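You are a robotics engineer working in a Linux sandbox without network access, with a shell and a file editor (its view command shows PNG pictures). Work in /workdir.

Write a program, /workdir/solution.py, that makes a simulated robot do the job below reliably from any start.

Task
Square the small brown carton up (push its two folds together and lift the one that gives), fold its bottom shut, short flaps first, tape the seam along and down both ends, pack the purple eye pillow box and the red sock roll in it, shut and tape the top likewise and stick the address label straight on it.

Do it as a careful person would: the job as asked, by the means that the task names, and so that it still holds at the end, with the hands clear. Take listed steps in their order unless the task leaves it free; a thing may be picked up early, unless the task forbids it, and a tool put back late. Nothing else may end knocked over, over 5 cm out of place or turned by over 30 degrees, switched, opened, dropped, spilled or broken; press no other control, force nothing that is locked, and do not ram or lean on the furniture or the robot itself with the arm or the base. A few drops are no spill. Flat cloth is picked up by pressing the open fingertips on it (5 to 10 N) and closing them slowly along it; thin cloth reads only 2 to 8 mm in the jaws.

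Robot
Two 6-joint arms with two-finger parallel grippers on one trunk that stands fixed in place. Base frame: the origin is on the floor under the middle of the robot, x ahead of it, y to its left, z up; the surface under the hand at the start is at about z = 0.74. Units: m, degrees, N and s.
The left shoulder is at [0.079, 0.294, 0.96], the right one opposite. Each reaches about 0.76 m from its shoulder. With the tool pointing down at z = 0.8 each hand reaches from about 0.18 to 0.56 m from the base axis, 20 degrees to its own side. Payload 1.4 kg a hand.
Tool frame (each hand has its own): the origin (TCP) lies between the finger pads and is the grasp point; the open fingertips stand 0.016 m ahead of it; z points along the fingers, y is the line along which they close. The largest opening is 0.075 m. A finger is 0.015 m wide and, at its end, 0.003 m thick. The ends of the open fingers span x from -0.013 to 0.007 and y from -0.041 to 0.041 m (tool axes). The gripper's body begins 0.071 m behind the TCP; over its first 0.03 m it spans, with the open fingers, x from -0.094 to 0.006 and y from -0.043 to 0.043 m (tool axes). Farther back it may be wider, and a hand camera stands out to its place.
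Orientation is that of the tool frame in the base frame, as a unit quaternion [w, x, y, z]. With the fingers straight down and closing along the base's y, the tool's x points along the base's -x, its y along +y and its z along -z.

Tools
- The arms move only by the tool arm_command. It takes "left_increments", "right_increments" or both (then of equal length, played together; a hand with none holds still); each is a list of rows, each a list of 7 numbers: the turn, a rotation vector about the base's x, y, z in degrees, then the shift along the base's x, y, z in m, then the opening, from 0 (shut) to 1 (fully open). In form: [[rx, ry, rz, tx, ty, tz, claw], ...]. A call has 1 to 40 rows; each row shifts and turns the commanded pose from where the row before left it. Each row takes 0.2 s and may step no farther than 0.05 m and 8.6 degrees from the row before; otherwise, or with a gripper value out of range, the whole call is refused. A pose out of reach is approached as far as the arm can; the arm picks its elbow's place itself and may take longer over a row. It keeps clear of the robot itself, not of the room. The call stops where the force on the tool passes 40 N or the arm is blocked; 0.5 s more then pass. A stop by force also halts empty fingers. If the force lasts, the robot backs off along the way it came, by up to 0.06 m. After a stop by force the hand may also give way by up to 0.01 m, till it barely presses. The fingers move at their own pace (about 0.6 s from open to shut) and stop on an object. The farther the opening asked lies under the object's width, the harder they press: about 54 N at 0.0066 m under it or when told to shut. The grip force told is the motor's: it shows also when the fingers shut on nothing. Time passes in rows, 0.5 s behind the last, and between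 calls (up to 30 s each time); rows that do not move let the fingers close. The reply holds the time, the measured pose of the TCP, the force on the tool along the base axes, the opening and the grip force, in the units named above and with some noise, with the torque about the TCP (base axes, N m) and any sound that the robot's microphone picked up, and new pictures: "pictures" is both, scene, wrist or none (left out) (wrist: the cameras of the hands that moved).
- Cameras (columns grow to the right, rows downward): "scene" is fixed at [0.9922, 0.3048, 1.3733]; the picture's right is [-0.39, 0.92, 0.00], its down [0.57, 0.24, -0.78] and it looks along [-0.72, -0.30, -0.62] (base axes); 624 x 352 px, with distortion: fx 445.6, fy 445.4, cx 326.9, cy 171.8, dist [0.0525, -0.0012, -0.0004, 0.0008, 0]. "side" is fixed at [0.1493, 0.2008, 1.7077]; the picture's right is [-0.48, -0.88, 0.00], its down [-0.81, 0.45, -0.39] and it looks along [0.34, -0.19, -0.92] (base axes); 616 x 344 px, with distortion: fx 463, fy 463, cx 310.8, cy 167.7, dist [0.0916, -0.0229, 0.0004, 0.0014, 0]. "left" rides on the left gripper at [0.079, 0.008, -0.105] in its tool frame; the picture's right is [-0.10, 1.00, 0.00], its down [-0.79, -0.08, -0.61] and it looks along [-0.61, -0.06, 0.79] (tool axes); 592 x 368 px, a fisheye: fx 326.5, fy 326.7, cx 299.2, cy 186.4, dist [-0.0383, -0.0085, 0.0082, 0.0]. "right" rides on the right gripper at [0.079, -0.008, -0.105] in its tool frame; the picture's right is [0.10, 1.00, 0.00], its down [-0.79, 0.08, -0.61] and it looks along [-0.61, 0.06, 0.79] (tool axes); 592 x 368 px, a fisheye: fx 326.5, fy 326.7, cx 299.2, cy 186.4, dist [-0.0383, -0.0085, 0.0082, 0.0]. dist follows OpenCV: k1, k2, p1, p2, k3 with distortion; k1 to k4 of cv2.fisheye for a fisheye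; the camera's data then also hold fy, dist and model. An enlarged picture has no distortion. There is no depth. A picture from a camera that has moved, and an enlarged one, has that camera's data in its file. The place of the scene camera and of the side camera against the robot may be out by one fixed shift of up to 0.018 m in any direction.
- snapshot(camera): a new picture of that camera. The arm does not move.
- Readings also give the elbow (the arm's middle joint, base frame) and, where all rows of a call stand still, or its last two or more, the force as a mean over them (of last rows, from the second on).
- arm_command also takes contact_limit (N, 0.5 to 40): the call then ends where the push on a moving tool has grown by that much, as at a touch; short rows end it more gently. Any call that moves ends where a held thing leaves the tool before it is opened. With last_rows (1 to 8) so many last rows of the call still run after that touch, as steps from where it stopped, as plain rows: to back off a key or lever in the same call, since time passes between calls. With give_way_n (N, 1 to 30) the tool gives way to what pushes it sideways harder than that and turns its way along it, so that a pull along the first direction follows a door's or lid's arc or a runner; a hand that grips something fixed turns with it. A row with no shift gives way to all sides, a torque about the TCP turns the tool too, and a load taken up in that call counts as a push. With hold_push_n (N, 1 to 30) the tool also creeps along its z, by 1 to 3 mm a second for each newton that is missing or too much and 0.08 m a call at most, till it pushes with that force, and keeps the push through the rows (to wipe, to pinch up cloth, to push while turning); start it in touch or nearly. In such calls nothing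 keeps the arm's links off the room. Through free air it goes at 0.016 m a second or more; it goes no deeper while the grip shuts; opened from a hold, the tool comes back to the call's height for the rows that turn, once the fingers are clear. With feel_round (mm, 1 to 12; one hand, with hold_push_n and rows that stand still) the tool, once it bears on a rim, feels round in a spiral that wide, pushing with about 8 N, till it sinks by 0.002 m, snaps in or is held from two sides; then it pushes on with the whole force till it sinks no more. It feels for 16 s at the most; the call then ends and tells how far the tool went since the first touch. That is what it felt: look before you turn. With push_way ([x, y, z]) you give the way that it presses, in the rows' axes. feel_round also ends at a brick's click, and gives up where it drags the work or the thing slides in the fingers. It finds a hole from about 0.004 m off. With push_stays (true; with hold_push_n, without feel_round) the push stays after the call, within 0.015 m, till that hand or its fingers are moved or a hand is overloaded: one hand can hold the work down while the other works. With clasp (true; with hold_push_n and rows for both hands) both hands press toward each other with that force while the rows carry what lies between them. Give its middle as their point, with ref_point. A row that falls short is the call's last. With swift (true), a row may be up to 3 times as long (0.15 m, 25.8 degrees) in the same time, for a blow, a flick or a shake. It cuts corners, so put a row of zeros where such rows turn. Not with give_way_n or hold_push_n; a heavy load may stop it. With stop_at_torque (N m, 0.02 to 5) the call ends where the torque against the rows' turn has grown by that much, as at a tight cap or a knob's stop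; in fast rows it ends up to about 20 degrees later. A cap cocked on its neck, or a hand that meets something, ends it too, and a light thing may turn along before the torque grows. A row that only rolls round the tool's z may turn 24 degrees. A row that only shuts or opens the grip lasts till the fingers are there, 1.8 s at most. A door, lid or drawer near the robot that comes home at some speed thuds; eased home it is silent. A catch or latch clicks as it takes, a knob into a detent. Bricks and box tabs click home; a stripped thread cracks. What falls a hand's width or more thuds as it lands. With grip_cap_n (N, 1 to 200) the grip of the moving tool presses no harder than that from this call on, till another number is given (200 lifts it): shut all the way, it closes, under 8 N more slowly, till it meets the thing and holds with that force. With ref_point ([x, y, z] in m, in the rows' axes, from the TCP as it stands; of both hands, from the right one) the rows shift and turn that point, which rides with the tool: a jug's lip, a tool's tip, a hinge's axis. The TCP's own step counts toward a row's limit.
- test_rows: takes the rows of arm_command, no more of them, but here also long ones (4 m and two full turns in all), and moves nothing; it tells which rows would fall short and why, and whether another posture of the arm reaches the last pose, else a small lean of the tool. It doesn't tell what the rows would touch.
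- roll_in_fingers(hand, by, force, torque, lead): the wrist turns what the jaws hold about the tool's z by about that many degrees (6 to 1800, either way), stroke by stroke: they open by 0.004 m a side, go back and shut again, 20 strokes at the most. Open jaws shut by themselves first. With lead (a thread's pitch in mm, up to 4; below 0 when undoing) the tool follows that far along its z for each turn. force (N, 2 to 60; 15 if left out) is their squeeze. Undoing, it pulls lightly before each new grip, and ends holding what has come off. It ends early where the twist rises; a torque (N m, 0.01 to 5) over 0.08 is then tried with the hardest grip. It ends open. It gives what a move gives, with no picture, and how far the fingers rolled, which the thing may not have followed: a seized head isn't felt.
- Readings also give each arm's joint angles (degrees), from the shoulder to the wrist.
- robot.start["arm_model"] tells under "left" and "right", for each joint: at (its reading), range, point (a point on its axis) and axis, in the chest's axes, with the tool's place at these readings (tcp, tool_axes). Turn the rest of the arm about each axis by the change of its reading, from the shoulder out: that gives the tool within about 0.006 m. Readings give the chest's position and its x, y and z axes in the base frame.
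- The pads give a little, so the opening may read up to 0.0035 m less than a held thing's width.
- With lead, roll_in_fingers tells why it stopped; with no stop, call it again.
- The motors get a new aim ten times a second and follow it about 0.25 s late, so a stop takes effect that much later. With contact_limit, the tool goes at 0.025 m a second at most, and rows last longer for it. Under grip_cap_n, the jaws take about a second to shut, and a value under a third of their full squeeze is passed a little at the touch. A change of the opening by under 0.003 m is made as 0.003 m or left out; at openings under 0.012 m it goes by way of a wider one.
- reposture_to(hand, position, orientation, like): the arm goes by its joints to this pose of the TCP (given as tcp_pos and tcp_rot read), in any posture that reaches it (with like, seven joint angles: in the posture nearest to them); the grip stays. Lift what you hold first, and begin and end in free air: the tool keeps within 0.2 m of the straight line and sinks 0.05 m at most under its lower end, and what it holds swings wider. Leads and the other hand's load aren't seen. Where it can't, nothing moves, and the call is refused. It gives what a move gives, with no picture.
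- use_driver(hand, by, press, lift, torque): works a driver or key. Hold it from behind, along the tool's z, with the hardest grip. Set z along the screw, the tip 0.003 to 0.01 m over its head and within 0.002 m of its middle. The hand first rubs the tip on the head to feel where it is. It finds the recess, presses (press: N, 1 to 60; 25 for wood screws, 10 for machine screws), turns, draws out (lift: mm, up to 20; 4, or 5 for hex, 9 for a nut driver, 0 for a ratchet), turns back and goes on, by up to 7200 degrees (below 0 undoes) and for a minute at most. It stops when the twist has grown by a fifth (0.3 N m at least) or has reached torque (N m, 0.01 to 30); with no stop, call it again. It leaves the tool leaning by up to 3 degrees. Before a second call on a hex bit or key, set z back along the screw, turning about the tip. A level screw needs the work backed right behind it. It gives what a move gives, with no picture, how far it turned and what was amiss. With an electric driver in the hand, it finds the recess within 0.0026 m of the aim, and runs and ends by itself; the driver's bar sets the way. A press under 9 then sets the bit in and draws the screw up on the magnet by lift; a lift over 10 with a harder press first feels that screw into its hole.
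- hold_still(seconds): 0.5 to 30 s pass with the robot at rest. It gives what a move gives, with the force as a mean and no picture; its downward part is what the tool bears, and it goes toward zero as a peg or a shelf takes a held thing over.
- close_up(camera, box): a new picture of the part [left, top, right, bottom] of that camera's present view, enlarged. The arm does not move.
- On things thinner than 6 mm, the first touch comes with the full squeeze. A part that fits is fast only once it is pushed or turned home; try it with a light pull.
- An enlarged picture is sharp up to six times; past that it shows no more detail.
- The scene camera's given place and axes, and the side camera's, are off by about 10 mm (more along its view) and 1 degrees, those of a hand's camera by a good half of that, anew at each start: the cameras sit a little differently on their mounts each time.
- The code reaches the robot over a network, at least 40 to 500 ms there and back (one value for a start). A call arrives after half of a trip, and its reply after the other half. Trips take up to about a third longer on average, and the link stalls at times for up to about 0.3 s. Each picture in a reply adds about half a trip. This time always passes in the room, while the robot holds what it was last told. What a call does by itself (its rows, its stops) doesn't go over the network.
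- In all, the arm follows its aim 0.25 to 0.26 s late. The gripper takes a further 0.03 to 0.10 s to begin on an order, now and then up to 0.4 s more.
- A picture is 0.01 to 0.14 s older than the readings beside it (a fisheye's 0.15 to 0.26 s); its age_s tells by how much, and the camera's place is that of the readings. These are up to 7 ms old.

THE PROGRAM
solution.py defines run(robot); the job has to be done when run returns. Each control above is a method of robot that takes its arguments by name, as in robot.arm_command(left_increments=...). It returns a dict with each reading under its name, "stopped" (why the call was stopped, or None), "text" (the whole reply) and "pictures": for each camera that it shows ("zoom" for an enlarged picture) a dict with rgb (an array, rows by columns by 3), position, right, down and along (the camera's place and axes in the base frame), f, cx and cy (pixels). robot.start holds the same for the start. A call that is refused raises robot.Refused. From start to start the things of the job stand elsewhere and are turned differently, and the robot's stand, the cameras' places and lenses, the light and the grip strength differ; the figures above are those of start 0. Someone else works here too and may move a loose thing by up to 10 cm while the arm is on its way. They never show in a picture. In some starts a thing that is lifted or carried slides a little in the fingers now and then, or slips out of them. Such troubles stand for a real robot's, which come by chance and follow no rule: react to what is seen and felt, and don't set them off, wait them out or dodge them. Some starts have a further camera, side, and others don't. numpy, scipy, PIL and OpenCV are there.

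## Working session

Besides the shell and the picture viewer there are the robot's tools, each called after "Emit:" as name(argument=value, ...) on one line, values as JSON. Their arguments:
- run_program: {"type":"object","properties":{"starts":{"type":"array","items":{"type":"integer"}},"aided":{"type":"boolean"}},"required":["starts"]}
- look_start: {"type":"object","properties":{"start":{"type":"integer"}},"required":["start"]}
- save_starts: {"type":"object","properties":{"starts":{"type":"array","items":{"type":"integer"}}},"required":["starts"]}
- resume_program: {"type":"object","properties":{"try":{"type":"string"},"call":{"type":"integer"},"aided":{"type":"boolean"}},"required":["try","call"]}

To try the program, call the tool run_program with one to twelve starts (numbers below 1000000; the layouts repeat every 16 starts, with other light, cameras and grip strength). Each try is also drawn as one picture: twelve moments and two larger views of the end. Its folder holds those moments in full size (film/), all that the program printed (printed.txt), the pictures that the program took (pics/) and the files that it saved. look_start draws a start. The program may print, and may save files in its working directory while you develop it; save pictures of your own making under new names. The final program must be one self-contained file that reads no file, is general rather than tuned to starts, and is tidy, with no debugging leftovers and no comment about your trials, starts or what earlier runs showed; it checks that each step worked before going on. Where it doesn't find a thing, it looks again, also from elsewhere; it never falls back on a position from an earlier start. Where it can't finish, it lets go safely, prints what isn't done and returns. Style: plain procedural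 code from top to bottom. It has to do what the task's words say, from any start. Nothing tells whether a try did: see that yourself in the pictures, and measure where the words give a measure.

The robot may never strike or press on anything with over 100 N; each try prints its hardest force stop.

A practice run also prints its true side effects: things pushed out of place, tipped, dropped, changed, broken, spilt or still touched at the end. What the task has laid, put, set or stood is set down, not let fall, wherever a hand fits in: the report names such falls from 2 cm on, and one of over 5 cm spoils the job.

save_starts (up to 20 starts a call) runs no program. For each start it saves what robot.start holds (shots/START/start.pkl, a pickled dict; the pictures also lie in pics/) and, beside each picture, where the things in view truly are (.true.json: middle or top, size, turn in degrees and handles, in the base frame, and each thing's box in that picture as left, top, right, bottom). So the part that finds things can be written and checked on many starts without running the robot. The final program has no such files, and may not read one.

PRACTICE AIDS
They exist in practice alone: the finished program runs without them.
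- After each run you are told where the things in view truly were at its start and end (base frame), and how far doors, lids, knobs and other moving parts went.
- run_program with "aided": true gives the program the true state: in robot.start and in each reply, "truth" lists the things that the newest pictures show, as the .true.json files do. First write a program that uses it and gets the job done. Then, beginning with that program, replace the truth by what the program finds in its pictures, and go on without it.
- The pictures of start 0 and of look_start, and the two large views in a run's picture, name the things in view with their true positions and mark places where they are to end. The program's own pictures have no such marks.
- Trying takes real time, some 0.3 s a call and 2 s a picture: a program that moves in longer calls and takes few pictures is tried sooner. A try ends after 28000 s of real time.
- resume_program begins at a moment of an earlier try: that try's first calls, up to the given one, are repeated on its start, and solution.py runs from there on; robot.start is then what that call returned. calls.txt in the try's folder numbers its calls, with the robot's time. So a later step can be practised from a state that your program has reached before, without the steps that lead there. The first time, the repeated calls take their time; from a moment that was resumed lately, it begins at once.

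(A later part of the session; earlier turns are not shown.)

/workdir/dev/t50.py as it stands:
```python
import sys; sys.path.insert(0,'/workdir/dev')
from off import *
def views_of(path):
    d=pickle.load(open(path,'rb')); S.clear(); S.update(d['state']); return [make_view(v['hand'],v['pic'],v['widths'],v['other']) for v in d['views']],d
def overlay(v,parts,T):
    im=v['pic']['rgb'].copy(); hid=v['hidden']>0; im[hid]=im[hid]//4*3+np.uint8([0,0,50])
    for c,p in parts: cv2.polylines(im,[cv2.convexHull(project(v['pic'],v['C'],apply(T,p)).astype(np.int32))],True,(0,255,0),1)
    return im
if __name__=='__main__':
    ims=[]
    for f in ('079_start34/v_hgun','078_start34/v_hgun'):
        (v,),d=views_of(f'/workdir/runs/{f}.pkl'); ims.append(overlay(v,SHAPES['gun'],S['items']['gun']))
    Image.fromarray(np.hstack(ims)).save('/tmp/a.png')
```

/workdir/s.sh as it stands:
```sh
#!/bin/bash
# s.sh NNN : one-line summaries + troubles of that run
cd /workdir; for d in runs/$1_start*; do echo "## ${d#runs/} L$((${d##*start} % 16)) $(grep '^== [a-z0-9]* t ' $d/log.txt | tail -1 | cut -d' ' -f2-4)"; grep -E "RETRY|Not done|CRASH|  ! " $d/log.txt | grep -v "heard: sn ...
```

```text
truly, at the end (base frame, m): small brown carton middle [0.487, -0.26, 0.742], turned -24.0 degrees; purple eye pillow box middle [0.371, 0.389, 0.758], turned 14.0 degrees; small brown carton inside top [0.469, -0.301, 0.818], turned -24.0 degrees; red sock roll middle [0.345, -0.32, 0.76], turned -101.0 degrees; address label middle [0.502, 0.436, 0.815], turned -90.0 degrees; small brown carton back bottom flap middle [0.472, -0.309, 0.857], turned to 90.3 degrees (shut 90.0, open 0.0); red tape gun middle [0.433, -0.473, 0.769], turned 50.0 degrees; small brown carton left bottom flap middle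 [0.403, -0.273, 0.817], turned to 90.3 degrees (shut 90.0, open 0.0); small brown carton back wall middle [0.493, -0.263, 0.895], turned to 92.4 degrees (shut 90.0, open 0.0); small brown carton front bottom flap middle [0.466, -0.306, 0.78], turned to 90.4 degrees (shut 90.0, open 0.0); small brown carton right bottom flap middle [0.538, -0.334, 0.82], turned to 90.5 degrees (shut 90.0, open 0.0); small brown carton left wall middle [0.388, -0.215, 0.819], turned to 87.6 degrees (shut 90.0, open 0.0); small brown carton right wall middle [0.592, -0.307, 0.819], turned to 87.6 degrees (shut 90.0, open 0.0); small brown carton back top flap middle [0.529, -0.182, 0.895], turned to 0.9 degrees (shut 90.0, open 0.0); small brown carton left top flap middle [0.423, -0.138, 0.819], turned to 0.9 degrees (shut 90.0, open 0.0); label feeder middle [0.528, 0.436, 0.777], turned -90.0 degrees
truly, parts that move: small brown carton back bottom flap turns from 90 (shut) to 0 (open) degrees: 0 at the start, -0.6 to 90.3 on the way, 90.3 at the end; small brown carton back wall turns from 90 (shut) to 0 (open) degrees: 178 at the start, 45 to 178 on the way, 92.4 at the end; small brown carton front bottom flap turns from 90 (shut) to 0 (open) degrees: 0 at the start, -0.1 to 90.4 on the way, 90.4 at the end; small brown carton back top flap turns from 90 (shut) to 0 (open) degrees: 0 at the start, 0 to 4.8 on the way, 0.9 at the end; small brown carton left bottom flap turns from 90 (shut) to 0 (open) degrees: 0 at the start, 0 to 148.2 on the way, 90.3 at the end; small brown carton left wall turns from 90 (shut) to 0 (open) degrees: 2 at the start, 2 to 135 on the way, 87.6 at the end; small brown carton front top flap turns from 90 (shut) to 0 (open) degrees: 0 at the start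, -1.3 to 2.2 on the way, 1.1 at the end; small brown carton left top flap turns from 90 (shut) to 0 (open) degrees: 0 at the start, 0 to 2.1 on the way, 0.9 at the end

start 74: the program ran to its end; ended at 1052 s after 604 calls; force stops 0; side effects: none; picture: runs/098_start74/film.png
truly, at the start (base frame, m): small brown carton middle [0.404, 0.049, 0.742], turned -76.0 degrees; purple eye pillow box middle [0.333, 0.251, 0.758], turned 46.0 degrees; small brown carton inside top [0.361, 0.038, 0.818], turned -76.0 degrees; red sock roll middle [0.473, -0.276, 0.76], turned -69.0 degrees; address label middle [0.452, 0.282, 0.815], turned -86.0 degrees; small brown carton back bottom flap middle [0.353, -0.118, 0.751], turned to 0.0 degrees (shut 90.0, open 0.0); small brown carton back wall middle [0.44, -0.097, 0.751], turned to 178.0 degrees (shut 90.0, open 0.0); small brown carton front bottom flap middle [0.318, 0.028, 0.742], turned to 0.0 degrees (shut 90.0, open 0.0); label feeder middle [0.478, 0.284, 0.777], turned -86.0 degrees; small brown carton left bottom flap middle [0.313, 0.063, 0.748], turned to 0.0 degrees (shut 90.0, open 0.0); small brown carton left wall middle [0.396, 0.083, 0.748], turned to 2.0 degrees (shut 90.0, open 0.0); small brown carton back top flap middle [0.526, -0.076, 0.751], turned to 0.0 degrees (shut 90.0, open 0.0); small brown carton left top flap middle [0.478, 0.103, 0.748], turned to 0.0 degrees (shut 90.0, open 0.0); small brown carton front top flap middle [0.49, 0.07, 0.742], turned to 0.0 degrees (shut 90.0, open 0.0); red tape gun middle [0.532, -0.416, 0.769], turned 4.0 degrees
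truly, at the end (base frame, m): small brown carton middle [0.427, 0.023, 0.792], turned -42.0 degrees; purple eye pillow box middle [0.379, -0.078, 0.765], turned 52.0 degrees; red sock roll middle [0.422, -0.027, 0.767], turned -122.0 degrees; address label middle [0.453, 0.282, 0.815], turned -86.0 degrees; red tape gun middle [0.488, -0.473, 0.769], turned 58.0 degrees; label feeder middle [0.478, 0.284, 0.777], turned -86.0 degrees; small brown carton left wall middle [0.293, 0.04, 0.792], turned to 89.4 degrees (shut 90.0, open 0.0); small brown carton left top flap middle [0.322, 0.014, 0.84], turned to 88.7 degrees (shut 90.0, open 0.0); small brown carton front top flap middle [0.427, 0.022, 0.881], turned to 1.5 degrees (shut 90.0, open 0.0); small brown carton right wall middle [0.46, -0.109, 0.792], turned to 89.4 degrees (shut 90.0, open 0.0); small brown carton left bottom flap middle [0.322, 0.014, 0.745], turned to 89.7 degrees (shut 90.0, open 0.0); small brown carton right top flap middle [0.433, -0.085, 0.849], turned to 74.5 degrees (shut 90.0, open 0.0)
truly, parts that move: small brown carton back bottom flap turns from 90 (shut) to 0 (open) degrees: 0 at the start, -2.2 to 90.4 on the way, 90 at the end; small brown carton back wall turns from 90 (shut) to 0 (open) degrees: 178 at the start, 45 to 178 on the way, 90.6 at the end; small brown carton front bottom flap turns from 90 (shut) to 0 (open) degrees: 0 at the start, 0 to 90.4 on the way, 90 at the end; small brown carton left bottom flap turns from 90 (shut) to 0 (open) degrees: 0 at the start, 0 to 155.1 on the way, 89.7 at the end; small brown carton left wall turns from 90 (shut) to 0 (open) degrees: 2 at the start, 2 to 135 on the way, 89.4 at the end; small brown carton back top flap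 turns from 90 (shut) to 0 (open) degrees: 0 at the start, -6 to 7.6 on the way, 1.3 at the end; small brown carton left top flap turns from 90 (shut) to 0 (open) degrees: 0 at the start, 0 to 152 on the way, 88.7 at the end; small brown carton front top flap turns from 90 (shut) to 0 (open) degrees: 0 at the start, -1.2 to 13 on the way, 1.5 at the end

start 75: the program ran to its end; ended at 1063 s after 674 calls; force stops 0; side effects: none; picture: runs/098_start75/film.png
truly, at the start (base frame, m): small brown carton middle [0.469, 0.031, 0.742], turned -94.0 degrees; purple eye pillow box middle [0.387, 0.293, 0.758], turned 25.0 degrees; small brown carton inside top [0.425, 0.034, 0.818], turned -94.0 degrees; red sock roll middle [0.403, -0.262, 0.76], turned -85.0 degrees; address label middle [0.517, 0.366, 0.815], turned -100.0 degrees; small brown carton back bottom flap middle [0.369, -0.112, 0.751], turned to 0.0 degrees (shut 90.0, open 0.0); small brown carton right bottom flap middle [0.37, -0.147, 0.744], turned to -0.0 degrees (shut 90.0, open 0.0); small brown carton front bottom flap middle [0.38, 0.038, 0.742], turned to 0.0 degrees (shut 90.0, open 0.0); small brown carton left bottom flap middle [0.387, 0.072, 0.748], turned to 0.0 degrees (shut 90.0, open 0.0); label feeder middle [0.543, 0.361, 0.777], turned -100.0 degrees; small brown carton back wall middle [0.458, -0.118, 0.751], turned to 178.0 degrees (shut 90.0, open 0.0); small brown carton left wall middle [0.472, 0.066, 0.748], turned to 2.0 degrees (shut 90.0, open 0.0); small brown carton right wall middle [0.455, -0.154, 0.744], turned to 2.0 degrees (shut 90.0, open 0.0); small brown carton left top flap middle [0.556, 0.06, 0.748], turned to 0.0 degrees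 (shut 90.0, open 0.0); small brown carton back top flap middle [0.546, -0.125, 0.751], turned to 0.0 degrees (shut 90.0, open 0.0); small brown carton right top flap middle [0.54, -0.16, 0.744], turned to -0.0 degrees (shut 90.0, open 0.0)
truly, at the end (base frame, m): small brown carton middle [0.314, 0.03, 0.792], turned 9.0 degrees; purple eye pillow box middle [0.356, -0.052, 0.765], turned -79.0 degrees; red sock roll middle [0.347, 0.006, 0.767], turned -82.0 degrees; address label middle [0.517, 0.366, 0.815], turned -100.0 degrees; small brown carton back top flap middle [0.343, -0.125, 0.881], turned to -6.1 degrees (shut 90.0, open 0.0); small brown carton back wall middle [0.343, -0.121, 0.792], turned to 92.1 degrees (shut 90.0, open 0.0); small brown carton left top flap middle [0.255, -0.055, 0.841], turned to 87.5 degrees (shut 90.0, open 0.0); label feeder middle [0.543, 0.361, 0.777], turned -100.0 degrees; small brown carton left wall middle [0.218, -0.063, 0.792], turned to 87.9 degrees (shut 90.0, open 0.0); small brown carton front top flap middle [0.314, 0.03, 0.881], turned to 0.6 degrees (shut 90.0, open 0.0); small brown carton back bottom flap middle [0.337, -0.083, 0.742], turned to 90.0 degrees (shut 90.0, open 0.0); small brown carton right top flap middle [0.403, -0.035, 0.85], turned to 73.2 degrees (shut 90.0, open 0.0); small brown carton left bottom flap middle [0.255, -0.055, 0.745], turned to 89.7 degrees (shut 90.0, open 0.0); red tape gun middle [0.62, -0.405, 0.769], turned -6.0 degrees; small brown carton right wall middle [0.439, -0.028, 0.792], turned to 87.9 degrees (shut 90.0, open 0.0); small brown carton right bottom flap middle [0.401, -0.035, 0.745], turned to 89.7 degrees (shut 90.0, open 0.0)
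truly, parts that move: small brown carton back bottom flap turns from 90 (shut) to 0 (open) degrees: 0 at the start, -1.2 to 90.4 on the way, 90 at the end; small brown carton right bottom flap turns from 90 (shut) to 0 (open) degrees: -0 at the start, -0 to 152.8 on the way, 89.7 at the end; small brown carton front bottom flap turns from 90 (shut) to 0 (open) degrees: 0 at the start, 0 to 90.3 on the way, 90 at the end; small brown carton left bottom flap turns from 90 (shut) to 0 (open) degrees: 0 at the start, 0 to 156 on the way, 89.7 at the end; small brown carton back wall turns from 90 (shut) to 0 (open) degrees: 178 at the start, 45 to 178 on the way, 92.1 at the end; small brown carton left wall turns from 90 (shut) to 0 (open) degrees: 2 at the start, 2 to 135 on the way, 87.9 at the end; small brown carton right wall turns from 90 (shut) to 0 (open) degrees: 2 at the start, 2 to 135 on the way, 87.9 at the end; small brown carton left top flap turns from 90 (shut) to 0 (open) degrees: 0 at the start, 0 to 150.2 on the way, 87.5 at the end

start 76: the program ran to its end; ended at 1226 s after 818 calls; force stops 0; side effects: none; picture: runs/098_start76/film.png
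truly, at the start (base frame, m): small brown carton middle [0.474, 0.125, 0.742], turned -69.0 degrees; purple eye pillow box middle [0.522, 0.315, 0.758], turned 91.0 degrees; small brown carton inside top [0.432, 0.109, 0.818], turned -69.0 degrees; red sock roll middle [0.377, -0.159, 0.76], turned 64.0 degrees; address label middle [0.598, 0.485, 0.815], turned -102.0 degrees; small brown carton front bottom flap middle [0.391, 0.094, 0.742], turned to 0.0 degrees (shut 90.0, open 0.0); small brown carton back bottom flap middle [0.444, -0.047, 0.751], turned to 0.0 degrees (shut 90.0, open 0.0); small brown carton left bottom flap middle [0.382, 0.128, 0.748], turned to 0.0 degrees (shut 90.0, open 0.0); small brown carton back wall middle [0.527, -0.015, 0.751], turned to 178.0 degrees (shut 90.0, open 0.0); small brown carton left wall middle [0.462, 0.158, 0.748], turned to 2.0 degrees (shut 90.0, open 0.0); small brown carton left top flap middle [0.541, 0.188, 0.748], turned to 0.0 degrees (shut 90.0, open 0.0); small brown carton front top flap middle [0.557, 0.156, 0.742], turned to 0.0 degrees (shut 90.0, open 0.0); small brown carton back top flap middle [0.61, 0.016, 0.751], turned to 0.0 degrees (shut 90.0, open 0.0); red tape gun middle [0.503, -0.293, 0.769], turned 1.0 degrees
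truly, at the end (base frame, m): small brown carton middle [0.426, 0.108, 0.792], turned -53.0 degrees; purple eye pillow box middle [0.36, 0.015, 0.765], turned 38.0 degrees; small brown carton inside top [0.365, 0.061, 0.748], turned -53.0 degrees; red sock roll middle [0.412, 0.055, 0.767], turned 38.0 degrees; address label middle [0.598, 0.485, 0.815], turned -102.0 degrees; small brown carton back top flap middle [0.307, 0.011, 0.881], turned to 1.0 degrees (shut 90.0, open 0.0); small brown carton left top flap middle [0.323, 0.119, 0.835], turned to 96.4 degrees (shut 90.0, open 0.0); small brown carton front top flap middle [0.427, 0.108, 0.881], turned to -0.8 degrees (shut 90.0, open 0.0); small brown carton left wall middle [0.299, 0.148, 0.792], turned to 88.1 degrees (shut 90.0, open 0.0); small brown carton back wall middle [0.307, 0.011, 0.792], turned to 91.9 degrees (shut 90.0, open 0.0); small brown carton right top flap middle [0.432, -0.028, 0.877], turned to 4.4 degrees (shut 90.0, open 0.0); small brown carton left bottom flap middle [0.323, 0.119, 0.745], turned to 89.7 degrees (shut 90.0, open 0.0); small brown carton back bottom flap middle [0.337, 0.034, 0.742], turned to 90.0 degrees (shut 90.0, open 0.0); small brown carton front bottom flap middle [0.396, 0.085, 0.742], turned to 90.0 degrees (shut 90.0, open 0.0); small brown carton right wall middle [0.434, -0.03, 0.792], turned to 88.1 degrees (shut 90.0, open 0.0); small brown carton right bottom flap middle [0.41, 0.0, 0.745], turned to 89.7 degrees (shut 90.0, open 0.0)
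truly, parts that move: small brown carton front bottom flap turns from 90 (shut) to 0 (open) degrees: 0 at the start, -5.5 to 90.3 on the way, 90 at the end; small brown carton back bottom flap turns from 90 (shut) to 0 (open) degrees: 0 at the start, -4.8 to 90.3 on the way, 90 at the end; small brown carton left bottom flap turns from 90 (shut) to 0 (open) degrees: 0 at the start, 0 to 152 on the way, 89.7 at the end; small brown carton back wall turns from 90 (shut) to 0 (open) degrees: 178 at the start, 45 to 178 on the way, 91.9 at the end; small brown carton left wall turns from 90 (shut) to 0 (open) degrees: 2 at the start, 2 to 135 on the way, 88.1 at the end; small brown carton left top flap turns from 90 (shut) to 0 (open) degrees: 0 at the start, 0 to 165.5 on the way, 96.4 at the end; small brown carton front top flap turns from 90 (shut) to 0 (open) degrees: 0 at the start, -1 to 1.9 on the way, -0.8 at the end; small brown carton back top flap turns from 90 (shut) to 0 (open) degrees: 0 at the start, -0.5 to 1 on the way, 1 at the end

start 77: the program ran to its end; ended at 1106 s after 592 calls; force stops 1, the hardest at 40 N; side effects: none; picture: runs/098_start77/film.png
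truly, at the start (base frame, m): small brown carton middle [0.394, 0.036, 0.742], turned -70.0 degrees; purple eye pillow box middle [0.306, 0.255, 0.758], turned 169.0 degrees; small brown carton inside top [0.352, 0.02, 0.818], turned -70.0 degrees; red sock roll middle [0.455, -0.31, 0.76], turned -52.0 degrees; address label middle [0.481, 0.314, 0.815], turned -119.0 degrees; label feeder middle [0.504, 0.301, 0.777], turned -119.0 degrees; small brown carton left wall middle [0.382, 0.069, 0.748], turned to 2.0 degrees (shut 90.0, open 0.0); small brown carton back bottom flap middle [0.363, -0.136, 0.751], turned to 0.0 degrees (shut 90.0, open 0.0); small brown carton left bottom flap middle [0.302, 0.039, 0.748], turned to 0.0 degrees (shut 90.0, open 0.0); small brown carton left top flap middle [0.462, 0.098, 0.748], turned to 0.0 degrees (shut 90.0, open 0.0); small brown carton front bottom flap middle [0.311, 0.005, 0.742], turned to 0.0 degrees (shut 90.0, open 0.0); small brown carton front top flap middle [0.477, 0.067, 0.742], turned to 0.0 degrees (shut 90.0, open 0.0); small brown carton back wall middle [0.446, -0.105, 0.751], turned to 178.0 degrees (shut 90.0, open 0.0); small brown carton back top flap middle [0.529, -0.074, 0.751], turned to 0.0 degrees (shut 90.0, open 0.0)
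truly, at the end (base frame, m): small brown carton middle [0.388, 0.067, 0.792], turned -23.0 degrees; purple eye pillow box middle [0.379, -0.049, 0.765], turned 70.0 degrees; small brown carton inside top [0.359, -0.004, 0.748], turned -23.0 degrees; red sock roll middle [0.409, 0.011, 0.767], turned -106.0 degrees; address label middle [0.481, 0.314, 0.815], turned -119.0 degrees; label feeder middle [0.504, 0.301, 0.777], turned -119.0 degrees; small brown carton back top flap middle [0.333, -0.082, 0.881], turned to -8.2 degrees (shut 90.0, open 0.0); small brown carton front top flap middle [0.386, 0.061, 0.881], turned to 9.1 degrees (shut 90.0, open 0.0); small brown carton back wall middle [0.335, -0.077, 0.792], turned to 92.3 degrees (shut 90.0, open 0.0); red tape gun middle [0.541, -0.458, 0.769], turned 7.0 degrees; small brown carton left top flap middle [0.294, 0.024, 0.841], turned to 88.0 degrees (shut 90.0, open 0.0); small brown carton right top flap middle [0.431, -0.035, 0.85], turned to 73.4 degrees (shut 90.0, open 0.0); small brown carton left wall middle [0.258, 0.038, 0.792], turned to 87.7 degrees (shut 90.0, open 0.0); small brown carton back bottom flap middle [0.349, -0.042, 0.742], turned to 90.0 degrees (shut 90.0, open 0.0); small brown carton right wall middle [0.465, -0.048, 0.792], turned to 87.7 degrees (shut 90.0, open 0.0)
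truly, parts that move: small brown carton left wall turns from 90 (shut) to 0 (open) degrees: 2 at the start, 2 to 135 on the way, 87.7 at the end; small brown carton back bottom flap turns from 90 (shut) to 0 (open) degrees: 0 at the start, 0 to 90.3 on the way, 90 at the end; small brown carton left bottom flap turns from 90 (shut) to 0 (open) degrees: 0 at the start, 0 to 153.2 on the way, 89.7 at the end; small brown carton left top flap turns from 90 (shut) to 0 (open) degrees: 0 at the start, 0 to 149.7 on the way, 88 at the end; small brown carton front bottom flap turns from 90 (shut) to 0 (open) degrees: 0 at the start, 0 to 90.3 on the way, 90 at the end; small brown carton front top flap turns from 90 (shut) to 0 (open) degrees: 0 at the start, -0.6 to 21.4 on the way, 9.1 at the end; small brown carton back wall turns from 90 (shut) to 0 (open) degrees: 178 at the start, 45 to 178 on the way, 92.3 at the end; small brown carton back top flap turns from 90 (shut) to 0 (open) degrees: 0 at the start, -20.9 to 9.7 on the way, -8.2 at the end

start 78: the program ran to its end; ended at 879 s after 549 calls; force stops 0; side effects: none; picture: runs/098_start78/film.png
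truly, at the start (base frame, m): small brown carton middle [0.402, 0.162, 0.742], turned -96.0 degrees; purple eye pillow box middle [0.423, 0.459, 0.758], turned 153.0 degrees; small brown carton inside top [0.357, 0.167, 0.818], turned -96.0 degrees; red sock roll middle [0.412, -0.161, 0.76], turned 87.0 degrees; address label middle [0.56, 0.48, 0.815], turned -79.0 degrees; small brown carton back bottom flap middle [0.297, 0.022, 0.751], turned to 0.0 degrees (shut 90.0, open 0.0); small brown carton back wall middle [0.386, 0.013, 0.751], turned to 178.0 degrees (shut 90.0, open 0.0); small brown carton front bottom flap middle [0.313, 0.172, 0.742], turned to 0.0 degrees (shut 90.0, open 0.0); small brown carton back top flap middle [0.474, 0.004, 0.751], turned to 0.0 degrees (shut 90.0, open 0.0); small brown carton left bottom flap middle [0.321, 0.206, 0.748], turned to 0.0 degrees (shut 90.0, open 0.0); small brown carton left wall middle [0.405, 0.197, 0.748], turned to 2.0 degrees (shut 90.0, open 0.0); small brown carton front top flap middle [0.49, 0.153, 0.742], turned to 0.0 degrees (shut 90.0, open 0.0); small brown carton left top flap middle [0.49, 0.188, 0.748], turned to 0.0 degrees (shut 90.0, open 0.0); red tape gun middle [0.532, -0.311, 0.769], turned 17.0 degrees
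truly, at the end (base frame, m): small brown carton middle [0.403, -0.215, 0.866], turned -36.0 degrees; purple eye pillow box middle [0.423, 0.459, 0.758], turned 153.0 degrees; red sock roll middle [0.333, -0.322, 0.76], turned 89.0 degrees; address label middle [0.56, 0.48, 0.815], turned -79.0 degrees; small brown carton front bottom flap middle [0.406, -0.211, 0.955], turned to 8.0 degrees (shut 90.0, open 0.0); red tape gun middle [0.455, -0.474, 0.769], turned 55.0 degrees; small brown carton right bottom flap middle [0.511, -0.196, 0.914], turned to 89.0 degrees (shut 90.0, open 0.0); small brown carton right wall middle [0.541, -0.22, 0.866], turned to 87.4 degrees (shut 90.0, open 0.0); small brown carton back bottom flap middle [0.481, -0.118, 0.941], turned to 51.2 degrees (shut 90.0, open 0.0); small brown carton right top flap middle [0.54, -0.22, 0.781], turned to 1.4 degrees (shut 90.0, open 0.0); small brown carton front top flap middle [0.403, -0.215, 0.778], turned to 1.3 degrees (shut 90.0, open 0.0); small brown carton left bottom flap middle [0.39, -0.113, 0.914], turned to 89.1 degrees (shut 90.0, open 0.0); label feeder middle [0.586, 0.485, 0.777], turned -79.0 degrees; small brown carton back wall middle [0.498, -0.094, 0.866], turned to 92.6 degrees (shut 90.0, open 0.0); small brown carton left wall middle [0.36, -0.09, 0.866], turned to 87.4 degrees (shut 90.0, open 0.0)
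truly, parts that move: small brown carton back bottom flap turns from 90 (shut) to 0 (open) degrees: 0 at the start, -12.5 to 90.3 on the way, 51.2 at the end; small brown carton back wall turns from 90 (shut) to 0 (open) degrees: 178 at the start, 45 to 178 on the way, 92.6 at the end; small brown carton front bottom flap turns from 90 (shut) to 0 (open) degrees: 0 at the start, -11.9 to 24.5 on the way, 8 at the end; small brown carton back top flap turns from 90 (shut) to 0 (open) degrees: 0 at the start, -0.5 to 18.8 on the way, 7.2 at the end; small brown carton left bottom flap turns from 90 (shut) to 0 (open) degrees: 0 at the start, 0 to 151.3 on the way, 89.1 at the end; small brown carton left wall turns from 90 (shut) to 0 (open) degrees: 2 at the start, 2 to 135 on the way, 87.4 at the end; small brown carton front top flap turns from 90 (shut) to 0 (open) degrees: 0 at the start, -2.3 to 2.7 on the way, 1.3 at the end; small brown carton left top flap turns from 90 (shut) to 0 (open) degrees: 0 at the start, 0 to 3.5 on the way, 0.1 at the end

start 79: the program ran to its end; ended at 605 s after 353 calls; force stops 0; side effects: none; picture: runs/098_start79/film.png
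truly, at the start (base frame, m): small brown carton middle [0.319, 0.038, 0.742], turned -80.0 degrees; purple eye pillow box middle [0.306, 0.277, 0.758], turned 47.0 degrees; small brown carton inside top [0.275, 0.03, 0.818], turned -80.0 degrees; red sock roll middle [0.427, -0.248, 0.76], turned -85.0 degrees; address label middle [0.463, 0.344, 0.815], turned -108.0 degrees; small brown carton back bottom flap middle [0.258, -0.126, 0.751], turned to 0.0 degrees (shut 90.0, open 0.0); small brown carton back wall middle [0.345, -0.11, 0.751], turned to 178.0 degrees (shut 90.0, open 0.0); small brown carton front bottom flap middle [0.231, 0.022, 0.742], turned to 0.0 degrees (shut 90.0, open 0.0); small brown carton left bottom flap middle [0.229, 0.057, 0.748], turned to 0.0 degrees (shut 90.0, open 0.0); small brown carton right wall middle [0.352, -0.144, 0.744], turned to 2.0 degrees (shut 90.0, open 0.0); small brown carton left wall middle [0.312, 0.072, 0.748], turned to 2.0 degrees (shut 90.0, open 0.0); small brown carton back top flap middle [0.433, -0.094, 0.751], turned to 0.0 degrees (shut 90.0, open 0.0); small brown carton left top flap middle [0.396, 0.088, 0.748], turned to 0.0 degrees (shut 90.0, open 0.0); small brown carton right top flap middle [0.435, -0.129, 0.744], turned to -0.0 degrees (shut 90.0, open 0.0); small brown carton front top flap middle [0.406, 0.054, 0.742], turned to 0.0 degrees (shut 90.0, open 0.0); label feeder middle [0.488, 0.336, 0.777], turned -108.0 degrees
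truly, at the end (base frame, m): small brown carton middle [0.349, -0.136, 0.866], turned -41.0 degrees; purple eye pillow box middle [0.306, 0.277, 0.758], turned 47.0 degrees; small brown carton inside top [0.399, -0.078, 0.911], turned -41.0 degrees; red sock roll middle [0.568, -0.358, 0.76], turned -85.0 degrees; address label middle [0.463, 0.344, 0.815], turned -108.0 degrees; red tape gun middle [0.39, -0.559, 0.769], turned 48.0 degrees; label feeder middle [0.488, 0.336, 0.777], turned -108.0 degrees; small brown carton front bottom flap middle [0.349, -0.137, 0.955], turned to -0.6 degrees (shut 90.0, open 0.0); small brown carton left wall middle [0.317, -0.007, 0.866], turned to 87.5 degrees (shut 90.0, open 0.0); small brown carton right wall middle [0.486, -0.153, 0.866], turned to 87.5 degrees (shut 90.0, open 0.0); small brown carton left bottom flap middle [0.341, -0.03, 0.932], turned to 61.0 degrees (shut 90.0, open 0.0); small brown carton right bottom flap middle [0.462, -0.131, 0.932], turned to 60.5 degrees (shut 90.0, open 0.0); small brown carton front top flap middle [0.349, -0.136, 0.778], turned to 0.0 degrees (shut 90.0, open 0.0)
truly, parts that move: small brown carton back bottom flap turns from 90 (shut) to 0 (open) degrees: 0 at the start, -6.4 to 0.5 on the way, -1.5 at the end; small brown carton back wall turns from 90 (shut) to 0 (open) degrees: 178 at the start, 45 to 178 on the way, 92.5 at the end; small brown carton front bottom flap turns from 90 (shut) to 0 (open) degrees: 0 at the start, -7.7 to 4.3 on the way, -0.6 at the end; small brown carton left bottom flap turns from 90 (shut) to 0 (open) degrees: 0 at the start, 0 to 108.3 on the way, 61 at the end; small brown carton right wall turns from 90 (shut) to 0 (open) degrees: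 2 at the start, 2 to 135 on the way, 87.5 at the end; small brown carton left wall turns from 90 (shut) to 0 (open) degrees: 2 at the start, 2 to 135 on the way, 87.5 at the end; small brown carton back top flap turns from 90 (shut) to 0 (open) degrees: 0 at the start, 0 to 3 on the way, 1.4 at the end; small brown carton left top flap turns from 90 (shut) to 0 (open) degrees: 0 at the start, 0 to 3.6 on the way, 1.4 at the end
```

```bash
cd /workdir && ./s.sh 098
```

```text
## 098_start65 L1 sock t 752
  ! 157 257.8 stopped in row 3 (right hand): the held thing left the tool; the commanded pose is now the measured one
  ! 306 484.8 heard: rip, rip
  ! 534 852.1 stopped in row 3 (right hand): the arm was blocked; the commanded pose is now the measured one
RETRY t 852 call 534 a move was stopped in row 3 (right hand): the arm was blocked; the commanded pose is now the measured one ['shut_end', 'fold_long
  ! 540 859.3 left hand out of reach, approached as far as the arm can: row 3 (row 3: joint 4 at its end (1 is at the shoulder); short by 0.01 m and 0
  ! 541 860.2 left hand out of reach, approached as far as the arm can: row 2 (row 2: joint 4 at its end (1 is at the shoulder); short by 0.01 m and 1
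  ! 542 861.2 left hand out of reach, approached as far as the arm can: row 2 (row 2: joint 4 at its end (1 is at the shoulder); short by 0.01 m and 1
  ! 543 862.2 left hand out of reach, approached as far as the arm can: row 2 (row 2: joint 4 at its end (1 is at the shoulder); short by 0.008 m and 
## 098_start67 L3 shut1 t 460
  ! 180 306.5 stopped in row 4 (right hand): the held thing left the tool; the commanded pose is now the measured one
RETRY t 621 call 360 the left hand finds no place to look from ['tape_end', 'see_carton', 'watch']
RETRY t 628 call 362 the left hand finds no place to look from ['tape_end', 'see_carton', 'watch']
RETRY t 636 call 368 the left hand finds no place to look from ['tape_end', 'see_carton', 'watch']
RETRY t 643 call 374 the left hand finds no place to look from ['tape_end', 'see_carton', 'watch']
Not done, as the left hand finds no place to look from: taping the bottom, turning the carton over, packing the box, packing the sock roll, folding th
RETRY t 652 call 382 something lies in the gun's place []
CRASH KeyError('stop') [('attempt', 'tell_trouble(trouble)  # dev'), ('tell_trouble', "if globals().get('STOP') and S['nt']>=STOP: raise KeyError('sto
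## 098_start69 L5 stood t 350
RETRY t 429 call 238 the long flaps do not stay over the short ones ['shut_end']
RETRY t 484 call 274 the long flaps do not stay over the short ones ['shut_end']
RETRY t 603 call 354 the long flaps do not stay over the short ones ['shut_end']
RETRY t 710 call 425 the long flaps do not stay over the short ones ['shut_end']
Not done, as the long flaps do not stay over the short ones: folding the bottom shut, taping the bottom, turning the carton over, packing the box, pac
## 098_start71 L7 stood t 309
RETRY t 392 call 228 the long flaps do not stay over the short ones ['shut_end']
RETRY t 412 call 240 the hands cannot slide the carton ['shut_end', 'bring', 'slide']
RETRY t 431 call 250 the hands cannot slide the carton ['shut_end', 'bring', 'slide']
RETRY t 450 call 260 the hands cannot slide the carton ['shut_end', 'bring', 'slide']
Not done, as the hands cannot slide the carton: folding the bottom shut, taping the bottom, turning the carton over, packing the box, packing the sock
## 098_start72 L8 shut1 t 508
RETRY t 708 call 343 the left hand finds no place to look from ['tape_end', 'see_carton', 'watch']
RETRY t 720 call 345 the left hand finds no place to look from ['tape_end', 'see_carton', 'watch']
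RETRY t 729 call 351 the left hand finds no place to look from ['tape_end', 'see_carton', 'watch']
RETRY t 738 call 357 the left hand finds no place to look from ['tape_end', 'see_carton', 'watch']
Not done, as the left hand finds no place to look from: taping the bottom, turning the carton over, packing the box, packing the sock roll, folding th
## 098_start73 L9 shut1 t 380
RETRY t 530 call 318 the left hand finds no place to look from ['tape_end', 'see_carton', 'watch']
RETRY t 536 call 320 the left hand finds no place to look from ['tape_end', 'see_carton', 'watch']
RETRY t 543 call 326 the left hand finds no place to look from ['tape_end', 'see_carton', 'watch']
RETRY t 550 call 332 the left hand finds no place to look from ['tape_end', 'see_carton', 'watch']
Not done, as the left hand finds no place to look from: taping the bottom, turning the carton over, packing the box, packing the sock roll, folding th
RETRY t 558 call 340 something lies in the gun's place []
CRASH KeyError('stop') [('attempt', 'tell_trouble(trouble)  # dev'), ('tell_trouble', "if globals().get('STOP') and S['nt']>=STOP: raise KeyError('sto
## 098_start74 L10 sock t 800
  ! 164 286.9 stopped in row 4 (right hand): the held thing left the tool; the commanded pose is now the measured one
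RETRY t 939 call 547 the long flaps do not stay over the short ones ['shut_end']
RETRY t 954 call 554 the hands cannot slide the carton ['shut_end', 'bring', 'slide']
RETRY t 971 call 562 the hands cannot slide the carton ['shut_end', 'bring', 'slide']
RETRY t 988 call 570 the hands cannot slide the carton ['shut_end', 'bring', 'slide']
Not done, as the hands cannot slide the carton: folding the top shut, taping the top, sticking the label on, putting the gun back.
RETRY t 1052 call 604 the gun does not stay in the hand ['take']
CRASH KeyError('stop') [('attempt', 'tell_trouble(trouble)  # dev'), ('tell_trouble', "if globals().get('STOP') and S['nt']>=STOP: raise KeyError('sto
## 098_start75 L11 sock t 773
  ! 528 862.6 stopped in row 2 (right hand): the arm was blocked; the commanded pose is now the measured one
RETRY t 863 call 528 a move was stopped in row 2 (right hand): the arm was blocked; the commanded pose is now the measured one ['shut_end', 'fold_long
  ! 537 873.3 left hand out of reach, approached as far as the arm can: row 1 (row 1: joint 4 at its end (1 is at the shoulder); short by 0.008 m and 
RETRY t 922 call 571 the carton does not lie as it should ['shut_end', 'see_carton']
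RETRY t 969 call 603 the hands cannot slide the carton ['shut_end', 'bring', 'slide']
RETRY t 989 call 617 the hands cannot slide the carton ['shut_end', 'bring', 'slide']
Not done, as the hands cannot slide the carton: folding the top shut, taping the top, sticking the label on, putting the gun back.
## 098_start76 L12 sock t 896
  ! 314 494.8 right hand out of reach, approached as far as the arm can: row 1 (row 1: the arm can't take that pose from this posture; short by 0.0 m 
RETRY t 513 call 323 the tape does not lie along the seam and down both ends ['tape_end']
  ! 475 732.6 right hand out of reach, approached as far as the arm can: row 2 (row 2: joint 6 at its end (1 is at the shoulder); short by 0.009 m and
RETRY t 952 call 622 the short flaps do not stay down ['shut_end']
RETRY t 1050 call 691 the short flaps do not stay down ['shut_end']
RETRY t 1120 call 743 the short flaps do not stay down ['shut_end']
RETRY t 1226 call 818 the short flaps do not stay down ['shut_end']
CRASH KeyError('stop') [('attempt', 'tell_trouble(trouble)  # dev'), ('tell_trouble', "if globals().get('STOP') and S['nt']>=STOP: raise KeyError('sto
## 098_start77 L13 sock t 856
  ! 509 968.0 stopped in row 1 (right hand): the force on the tool passed its limit at 40 N (the readings are from after the stop); the commanded pose
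RETRY t 968 call 509 a move was stopped in row 1 (right hand): the force on the tool passed its limit at 40 N (the readings are from ['shut_end', 'fol
RETRY t 1006 call 533 the hands cannot slide the carton ['shut_end', 'bring', 'slide']
RETRY t 1028 call 545 the hands cannot slide the carton ['shut_end', 'bring', 'slide']
  ! 550 1041.8 left hand out of reach, approached as far as the arm can: row 11 (row 11: joint 4 at its end (1 is at the shoulder); short by 0.013 m a
RETRY t 1048 call 555 the hands cannot slide the carton ['shut_end', 'bring', 'slide']
Not done, as the hands cannot slide the carton: folding the top shut, taping the top, sticking the label on, putting the gun back.
## 098_start78 L14 stood t 298
  ! 145 239.2 stopped in row 4 (right hand): the held thing left the tool; the commanded pose is now the measured one
RETRY t 379 call 228 the long flaps do not stay over the short ones ['shut_end']
RETRY t 474 call 287 the long flaps do not stay over the short ones ['shut_end']
RETRY t 648 call 397 the long flaps do not stay over the short ones ['shut_end']
  ! 428 705.7 left hand out of reach, approached as far as the arm can: row 14 (row 14: the arm would meet the other arm; short by 0.002 m and 7.0 deg
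  ! 429 706.6 left hand out of reach, approached as far as the arm can: row 1 (row 1: the arm would meet the other arm; short by 0.008 m and 8.0 degre
  ! 430 708.0 right hand out of reach, approached as far as the arm can: row 1 (row 1: the arm would meet the other arm; short by 0.038 m and 7.0 degr
  ! 438 716.2 right hand out of reach, approached as far as the arm can: row 2 (row 2: the arm would meet the other arm; short by 0.023 m and 5.0 degr
## 098_start79 L15 stood t 386
RETRY t 429 call 242 the short flaps do not stay down ['shut_end']
RETRY t 486 call 278 the short flaps do not stay down ['shut_end']
RETRY t 540 call 313 the short flaps do not stay down ['shut_end']
RETRY t 593 call 346 the short flaps do not stay down ['shut_end']
Not done, as the short flaps do not stay down: folding the bottom shut, taping the bottom, turning the carton over, packing the box, packing the sock 
RETRY t 605 call 353 something lies in the gun's place []
CRASH KeyError('stop') [('attempt', 'tell_trouble(trouble)  # dev'), ('tell_trouble', "if globals().get('STOP') and S['nt']>=STOP: raise KeyError('sto
```

```bash
cd /workdir; for n in 67 72 73; do echo "## $n"; sed -n '/== shut1/,/RETRY/p' runs/098_start$n/log.txt | cut -c1-210; done; for n in 65 74 75 76 77; do grep -E "^heard|^tape " runs/098_start$n/log.txt | tr '\n' ' '; echo; done
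```

```text
## 67
== shut1 t 460 real 114 call 262
10 see t 463 mid [ 0.416 -0.101  0.867] hd 39.1 sk 87.6 sh 0.86 [42 90 48 90] | off [2 1 0] 0.4 sk 87 [40 92 50 89]
tape 0.49 -50 52 [0.73 0.99 1.03 0.55]
gun [ 0.483 -0.469] 57 0.68/0.99 off [-4  3  0] 0.5 tilt 0
   shift 9 gun [ 1. -1.] 0.96/0.43 [ 4. -3.  0.]
   shift 10 gun [ 2. -2.] 0.96/0.37 [ 4. -3.  0.]
took gun 1.03 0.0219 [3.  0.  5.5]
  slid gun [-1.   0.  -5.5] 0.0219
[ 0.124 -0.056 52.    -4.     0.   ] roller [135. -17. -27.] g 54 F [13. -1. 20.] C [ 2. -2. -0.] [90. 92. 90. 91.] slip [ 2.  8. 12.]
heard ['rip', 'rip', 'rip', 'rip', 'rip', 'rip', 'rip', 'rip', 'rip', 'rip', 'rip', 'rip', 'rip', 'rip', 'rip', 'rip'] (0.124, np.float64(-0.056), 22)
  ! 346 587.0 heard: snap
11 see t 621 mid [ 0.477 -0.236  0.867] hd 70.1 sk 90.0 sh 0.74 [90 90 90 90] | off [ 3 -2  0] 0.9 sk 88 [90 92 90 91]
RETRY t 621 call 360 the left hand finds no place to look from ['tape_end', 'see_carton', 'watch']
## 72
== shut1 t 508 real 125 call 240
10 see t 513 mid [ 0.413 -0.092  0.867] hd 42.5 sk 87.8 sh 0.74 [45 90 48 90] | off [ 0 -2  0] 0.2 sk 87 [43 89 49 89]
tape 0.65 -50 52 [0.69 0.97 0.81 0.71]
gun [ 0.411 -0.468] 50 0.69/1.00 off [-3  3  0] 1.2 tilt 0
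   shift 9 gun [2. 0.] 0.90/0.43 [ 3. -3.  0.]
   shift 10 gun [ 2. -1.] 0.91/0.40 [ 3. -3.  0.]
took gun 1.03 0.0219 [ 0.5  0.  -2. ]
  slid gun [0. 0. 0.] 0.0219
[ 0.124 -0.056 52.    -4.     0.   ] roller [131. -17. -26.] g 53 F [10.  1. 18.] C [ 2. -5. -0.] [90. 90. 90. 90.] slip [ 1.  0. 14.]
heard ['rip', 'rip', 'rip', 'rip', 'rip', 'rip', 'rip', 'rip', 'rip', 'rip', 'rip', 'rip', 'rip', 'rip', 'rip', 'rip'] (0.124, np.float64(-0.056), 22)
  ! 323 656.2 heard: snap
11 see t 692 mid [ 0.411 -0.089  0.867] hd 42.5 sk 90.0 sh 0.25 [90 90 90 90] | off [  3 172  18] 82.6 sk 88 [90 91 90 91]
12 see t 697 mid [ 0.411 -0.089  0.867] hd 42.5 sk 90.0 sh 0.11 [90 90 90 90] | off [  3 172  18] 82.6 sk 88 [90 91 90 91]
13 see t 708 mid [ 0.412 -0.222  0.867] hd 81.9 sk 90.0 sh 0.46 [90 90 90 90] | off [ 4 39 18] 74.0 sk 88 [90 91 90 91]
RETRY t 708 call 343 the left hand finds no place to look from ['tape_end', 'see_carton', 'watch']
## 73
== shut1 t 380 real 102 call 220
9 see t 383 mid [ 0.427 -0.114  0.867] hd 40.6 sk 87.3 sh 0.76 [39 90 45 90] | off [ 5 -1  0] 0.1 sk 88 [40 88 45 89]
tape 0.65 -50 52 [0.65 0.97 1.04 0.71]
gun [ 0.433 -0.469] 49 0.64/0.99 off [0 0 0] 1.0 tilt 0
   shift 6 gun [ 1. -2.] 0.92/0.40 [-0.  0.  0.]
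   shift 7 gun [ 3. -2.] 0.96/0.31 [-0.  0.  0.]
took gun 1.03 0.0218 [ 4. -0.  1.]
  slid gun [-0.5  0.   2. ] 0.0218
[ 0.124 -0.056 52.    -4.     0.   ] roller [132. -18. -23.] g 54 F [13.  0. 20.] C [ 5. -1. -0.] [90. 90. 90. 90.] slip [ 3. -5. 11.]
heard ['rip', 'rip', 'rip', 'rip', 'rip', 'rip', 'rip', 'rip', 'rip', 'rip', 'rip', 'rip', 'rip', 'rip', 'rip', 'rip'] (0.124, np.float64(-0.056), 22)
  ! 306 496.8 heard: snap
10 see t 530 mid [ 0.496 -0.233  0.867] hd 70.1 sk 90.0 sh 0.36 [90 90 90 90] | off [13 30 48] 90.2 sk 88 [90 90 90 90]
RETRY t 530 call 318 the left hand finds no place to look from ['tape_end', 'see_carton', 'watch']
tape 0.65 -50 52 [0.82 0.97 1.03 0.71] heard ['rip', 'rip', 'rip', 'rip', 'rip', 'rip', 'rip', 'rip', 'rip', 'rip', 'rip', 'rip', 'rip', 'rip', 'rip', 'rip', 'rip', 'rip', 'snap'] (0.124, np.float64(-0.056), 40) 
tape 0.64 -50 52 [0.78 0.97 0.7  0.72] heard ['rip', 'rip', 'rip', 'rip', 'rip', 'rip', 'rip', 'rip', 'rip', 'rip', 'rip', 'rip', 'rip', 'rip', 'rip', 'rip', 'rip', 'rip', 'snap'] (0.124, np.float64(-0.056), 40) 
tape 0.59 -50 52 [0.65 0.97 0.65 0.8 ] heard ['rip', 'rip', 'rip', 'rip', 'rip', 'rip', 'rip', 'rip', 'rip', 'rip', 'rip', 'rip', 'rip', 'rip', 'rip', 'rip', 'rip', 'snap'] (0.124, np.float64(-0.056), 40) 
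tape 0.64 -42 52 [0.64 0.97 1.04 0.71] heard ['rip', 'rip', 'snap'] (0.124, np.float64(-0.056), 52, -4, 0) tape 0.62 -42 52 [0.62 0.97 0.7  0.71] heard ['rip', 'rip', 'rip', 'rip', 'rip', 'rip', 'rip', 'rip', 'rip', 'rip', 'rip', 'rip', 'rip', 'rip', 'rip', 'rip', 'rip', 'snap'] (0.124, np.float64(-0.056), 40) 
tape 0.62 -50 52 [0.73 0.97 1.03 0.68] heard ['rip', 'rip', 'rip', 'rip', 'rip', 'rip', 'rip', 'rip', 'rip', 'rip', 'rip', 'rip', 'rip', 'rip', 'rip', 'rip', 'rip', 'rip', 'snap'] (0.124, np.float64(-0.056), 40) 
```

```bash
cd /workdir && for n in 65 74 75 76 77; do grep -B3 -E "^heard" runs/098_start$n/log.txt | grep -E "roller|slid" | cut -c1-200; grep -B1 "^tape " runs/098_start$n/log.txt | grep see | head -1 | cut -c1-80; done; cat dev/t60.py; ls runs/098_start73 | tr '\n' ' '; ls runs/098_start73/film; sed -n 280,310p runs/098_start73/calls.txt | cut -c1-150
```

```text
[ 0.124 -0.056 52.    -4.     0.   ] roller [128.  -1. -55.] g 52 F [ 4.  0. -0.] C [ 2. -1. -0.] [90. 90. 90. 90.] slip [1. 2. 5.]
10 see t 400 mid [ 0.421 -0.086  0.867] hd 42.6 sk 88.1 sh 0.80 [42 90 48 90] | 
  slid gun [0. 0. 2.] 0.0218
[ 0.124 -0.056 52.    -4.     0.   ] roller [122.  -1. -56.] g 52 F [ 3.  1. -3.] C [ 1. -6. -0.] [90. 91. 90. 91.] slip [ 6. -2.  5.]
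9 see t 433 mid [ 0.417 -0.082  0.867] hd 45.1 sk 89.3 sh 0.80 [39 90 48 90] | o
  slid gun [0.  0.  1.5] 0.0218
[ 0.124 -0.056 52.    -4.     0.   ] roller [123.  -1. -56.] g 52 F [5. 0. 0.] C [ 0. -2. -0.] [90. 90. 90. 90.] slip [4. 4. 3.]
9 see t 414 mid [ 0.42  -0.082  0.867] hd 47.0 sk 88.7 sh 0.89 [39 90 48 90] | o
  slid gun [ 3.  0. -3.] 0.0218
[ 0.124 -0.056 52.    -4.     0.   ] roller [126.  -1. -55.] g 52 F [ 5.  0. -4.] C [ 2. -1. -0.] [79. 90. 90. 90.] slip [ 4. -6.  1.]
  slid gun [0. 0. 0.] 0.0219
[ 0.124 -0.056 52.    -4.     0.   ] roller [118.   0. -55.] g 52 F [ 4.  0. -1.] C [-11.  -2.  -0.] [90. 90. 90. 90.] slip [ 3. -2.  2.]
9 see t 370 mid [ 0.413 -0.111  0.867] hd 40.0 sk 86.7 sh 0.78 [39 90 42 90] | o
  slid gun [-0.5  0.  -0.5] 0.0218
[ 0.124 -0.056 52.    -4.     0.   ] roller [124.   0. -54.] g 52 F [ 4. -1. -2.] C [ 3. -3. -0.] [90. 90. 90. 90.] slip [ 3. -2.  5.]
8 see t 448 mid [ 0.419 -0.101  0.867] hd 40.3 sk 90.1 sh 0.75 [39 90 48 90] | o
from t50 import *
def state(p): S.clear(); S.update(pickle.load(open('/workdir/runs/'+p+'.pkl','rb')))
if __name__=='__main__':
    for p in ('093_start52/ready','093_start48/ready','093_start55/ready'):
        state(p); print(p,S['mat'],{k:(T[:2,3].round(3),round(yaw_of(T))) for k,T in S['items'].items()},S['things']['clutter'][0][0][0,3]-0.15,S['places'])
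calls.txt clear.pkl film film.png log.txt pics printed.txt ready.pkl shut1.pkl solution.py stood.pkl trouble1.pkl trouble2.pkl trouble3.pkl trouble4.pkl trouble5.pkl v_c01.pkl v_c02.pkl v_c03.pkl v_c04.pkl v_c05.pkl v_c06.pkl v_c07.pkl v_c08.pkl v_c09.pkl v_c10.pkl v_h01gun.pkl v_h02gun.pkl v_h03sock.pkl v_h04sock.pkl v_h05sock.pkl v_h06gun.pkl v_h07gun.pkl 00_0s.png
01_27s.png
02_62s.png
03_90s.png
04_116s.png
05_146s.png
06_191s.png
07_233s.png
08_289s.png
09_360s.png
10_470s.png
11_558s.png
280 459.8 s arm_command
281 461.6 s arm_command
282 463.4 s arm_command
283 465.7 s arm_command
284 467.9 s arm_command
285 470.2 s arm_command
286 471.0 s arm_command
287 473.1 s arm_command
288 474.3 s arm_command
289 476.8 s arm_command
290 478.6 s arm_command
291 479.9 s arm_command
292 480.8 s arm_command
293 481.8 s arm_command
294 482.9 s arm_command
295 483.9 s arm_command
296 485.0 s arm_command
297 485.1 s snapshot
298 485.4 s snapshot
299 486.9 s arm_command
300 488.4 s arm_command
301 489.8 s arm_command
302 491.3 s arm_command
303 492.8 s arm_command
304 494.2 s arm_command
305 495.5 s arm_command
306 496.8 s arm_command
307 500.6 s arm_command
308 509.5 s arm_command
309 511.6 s arm_command
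310 512.4 s arm_command
```

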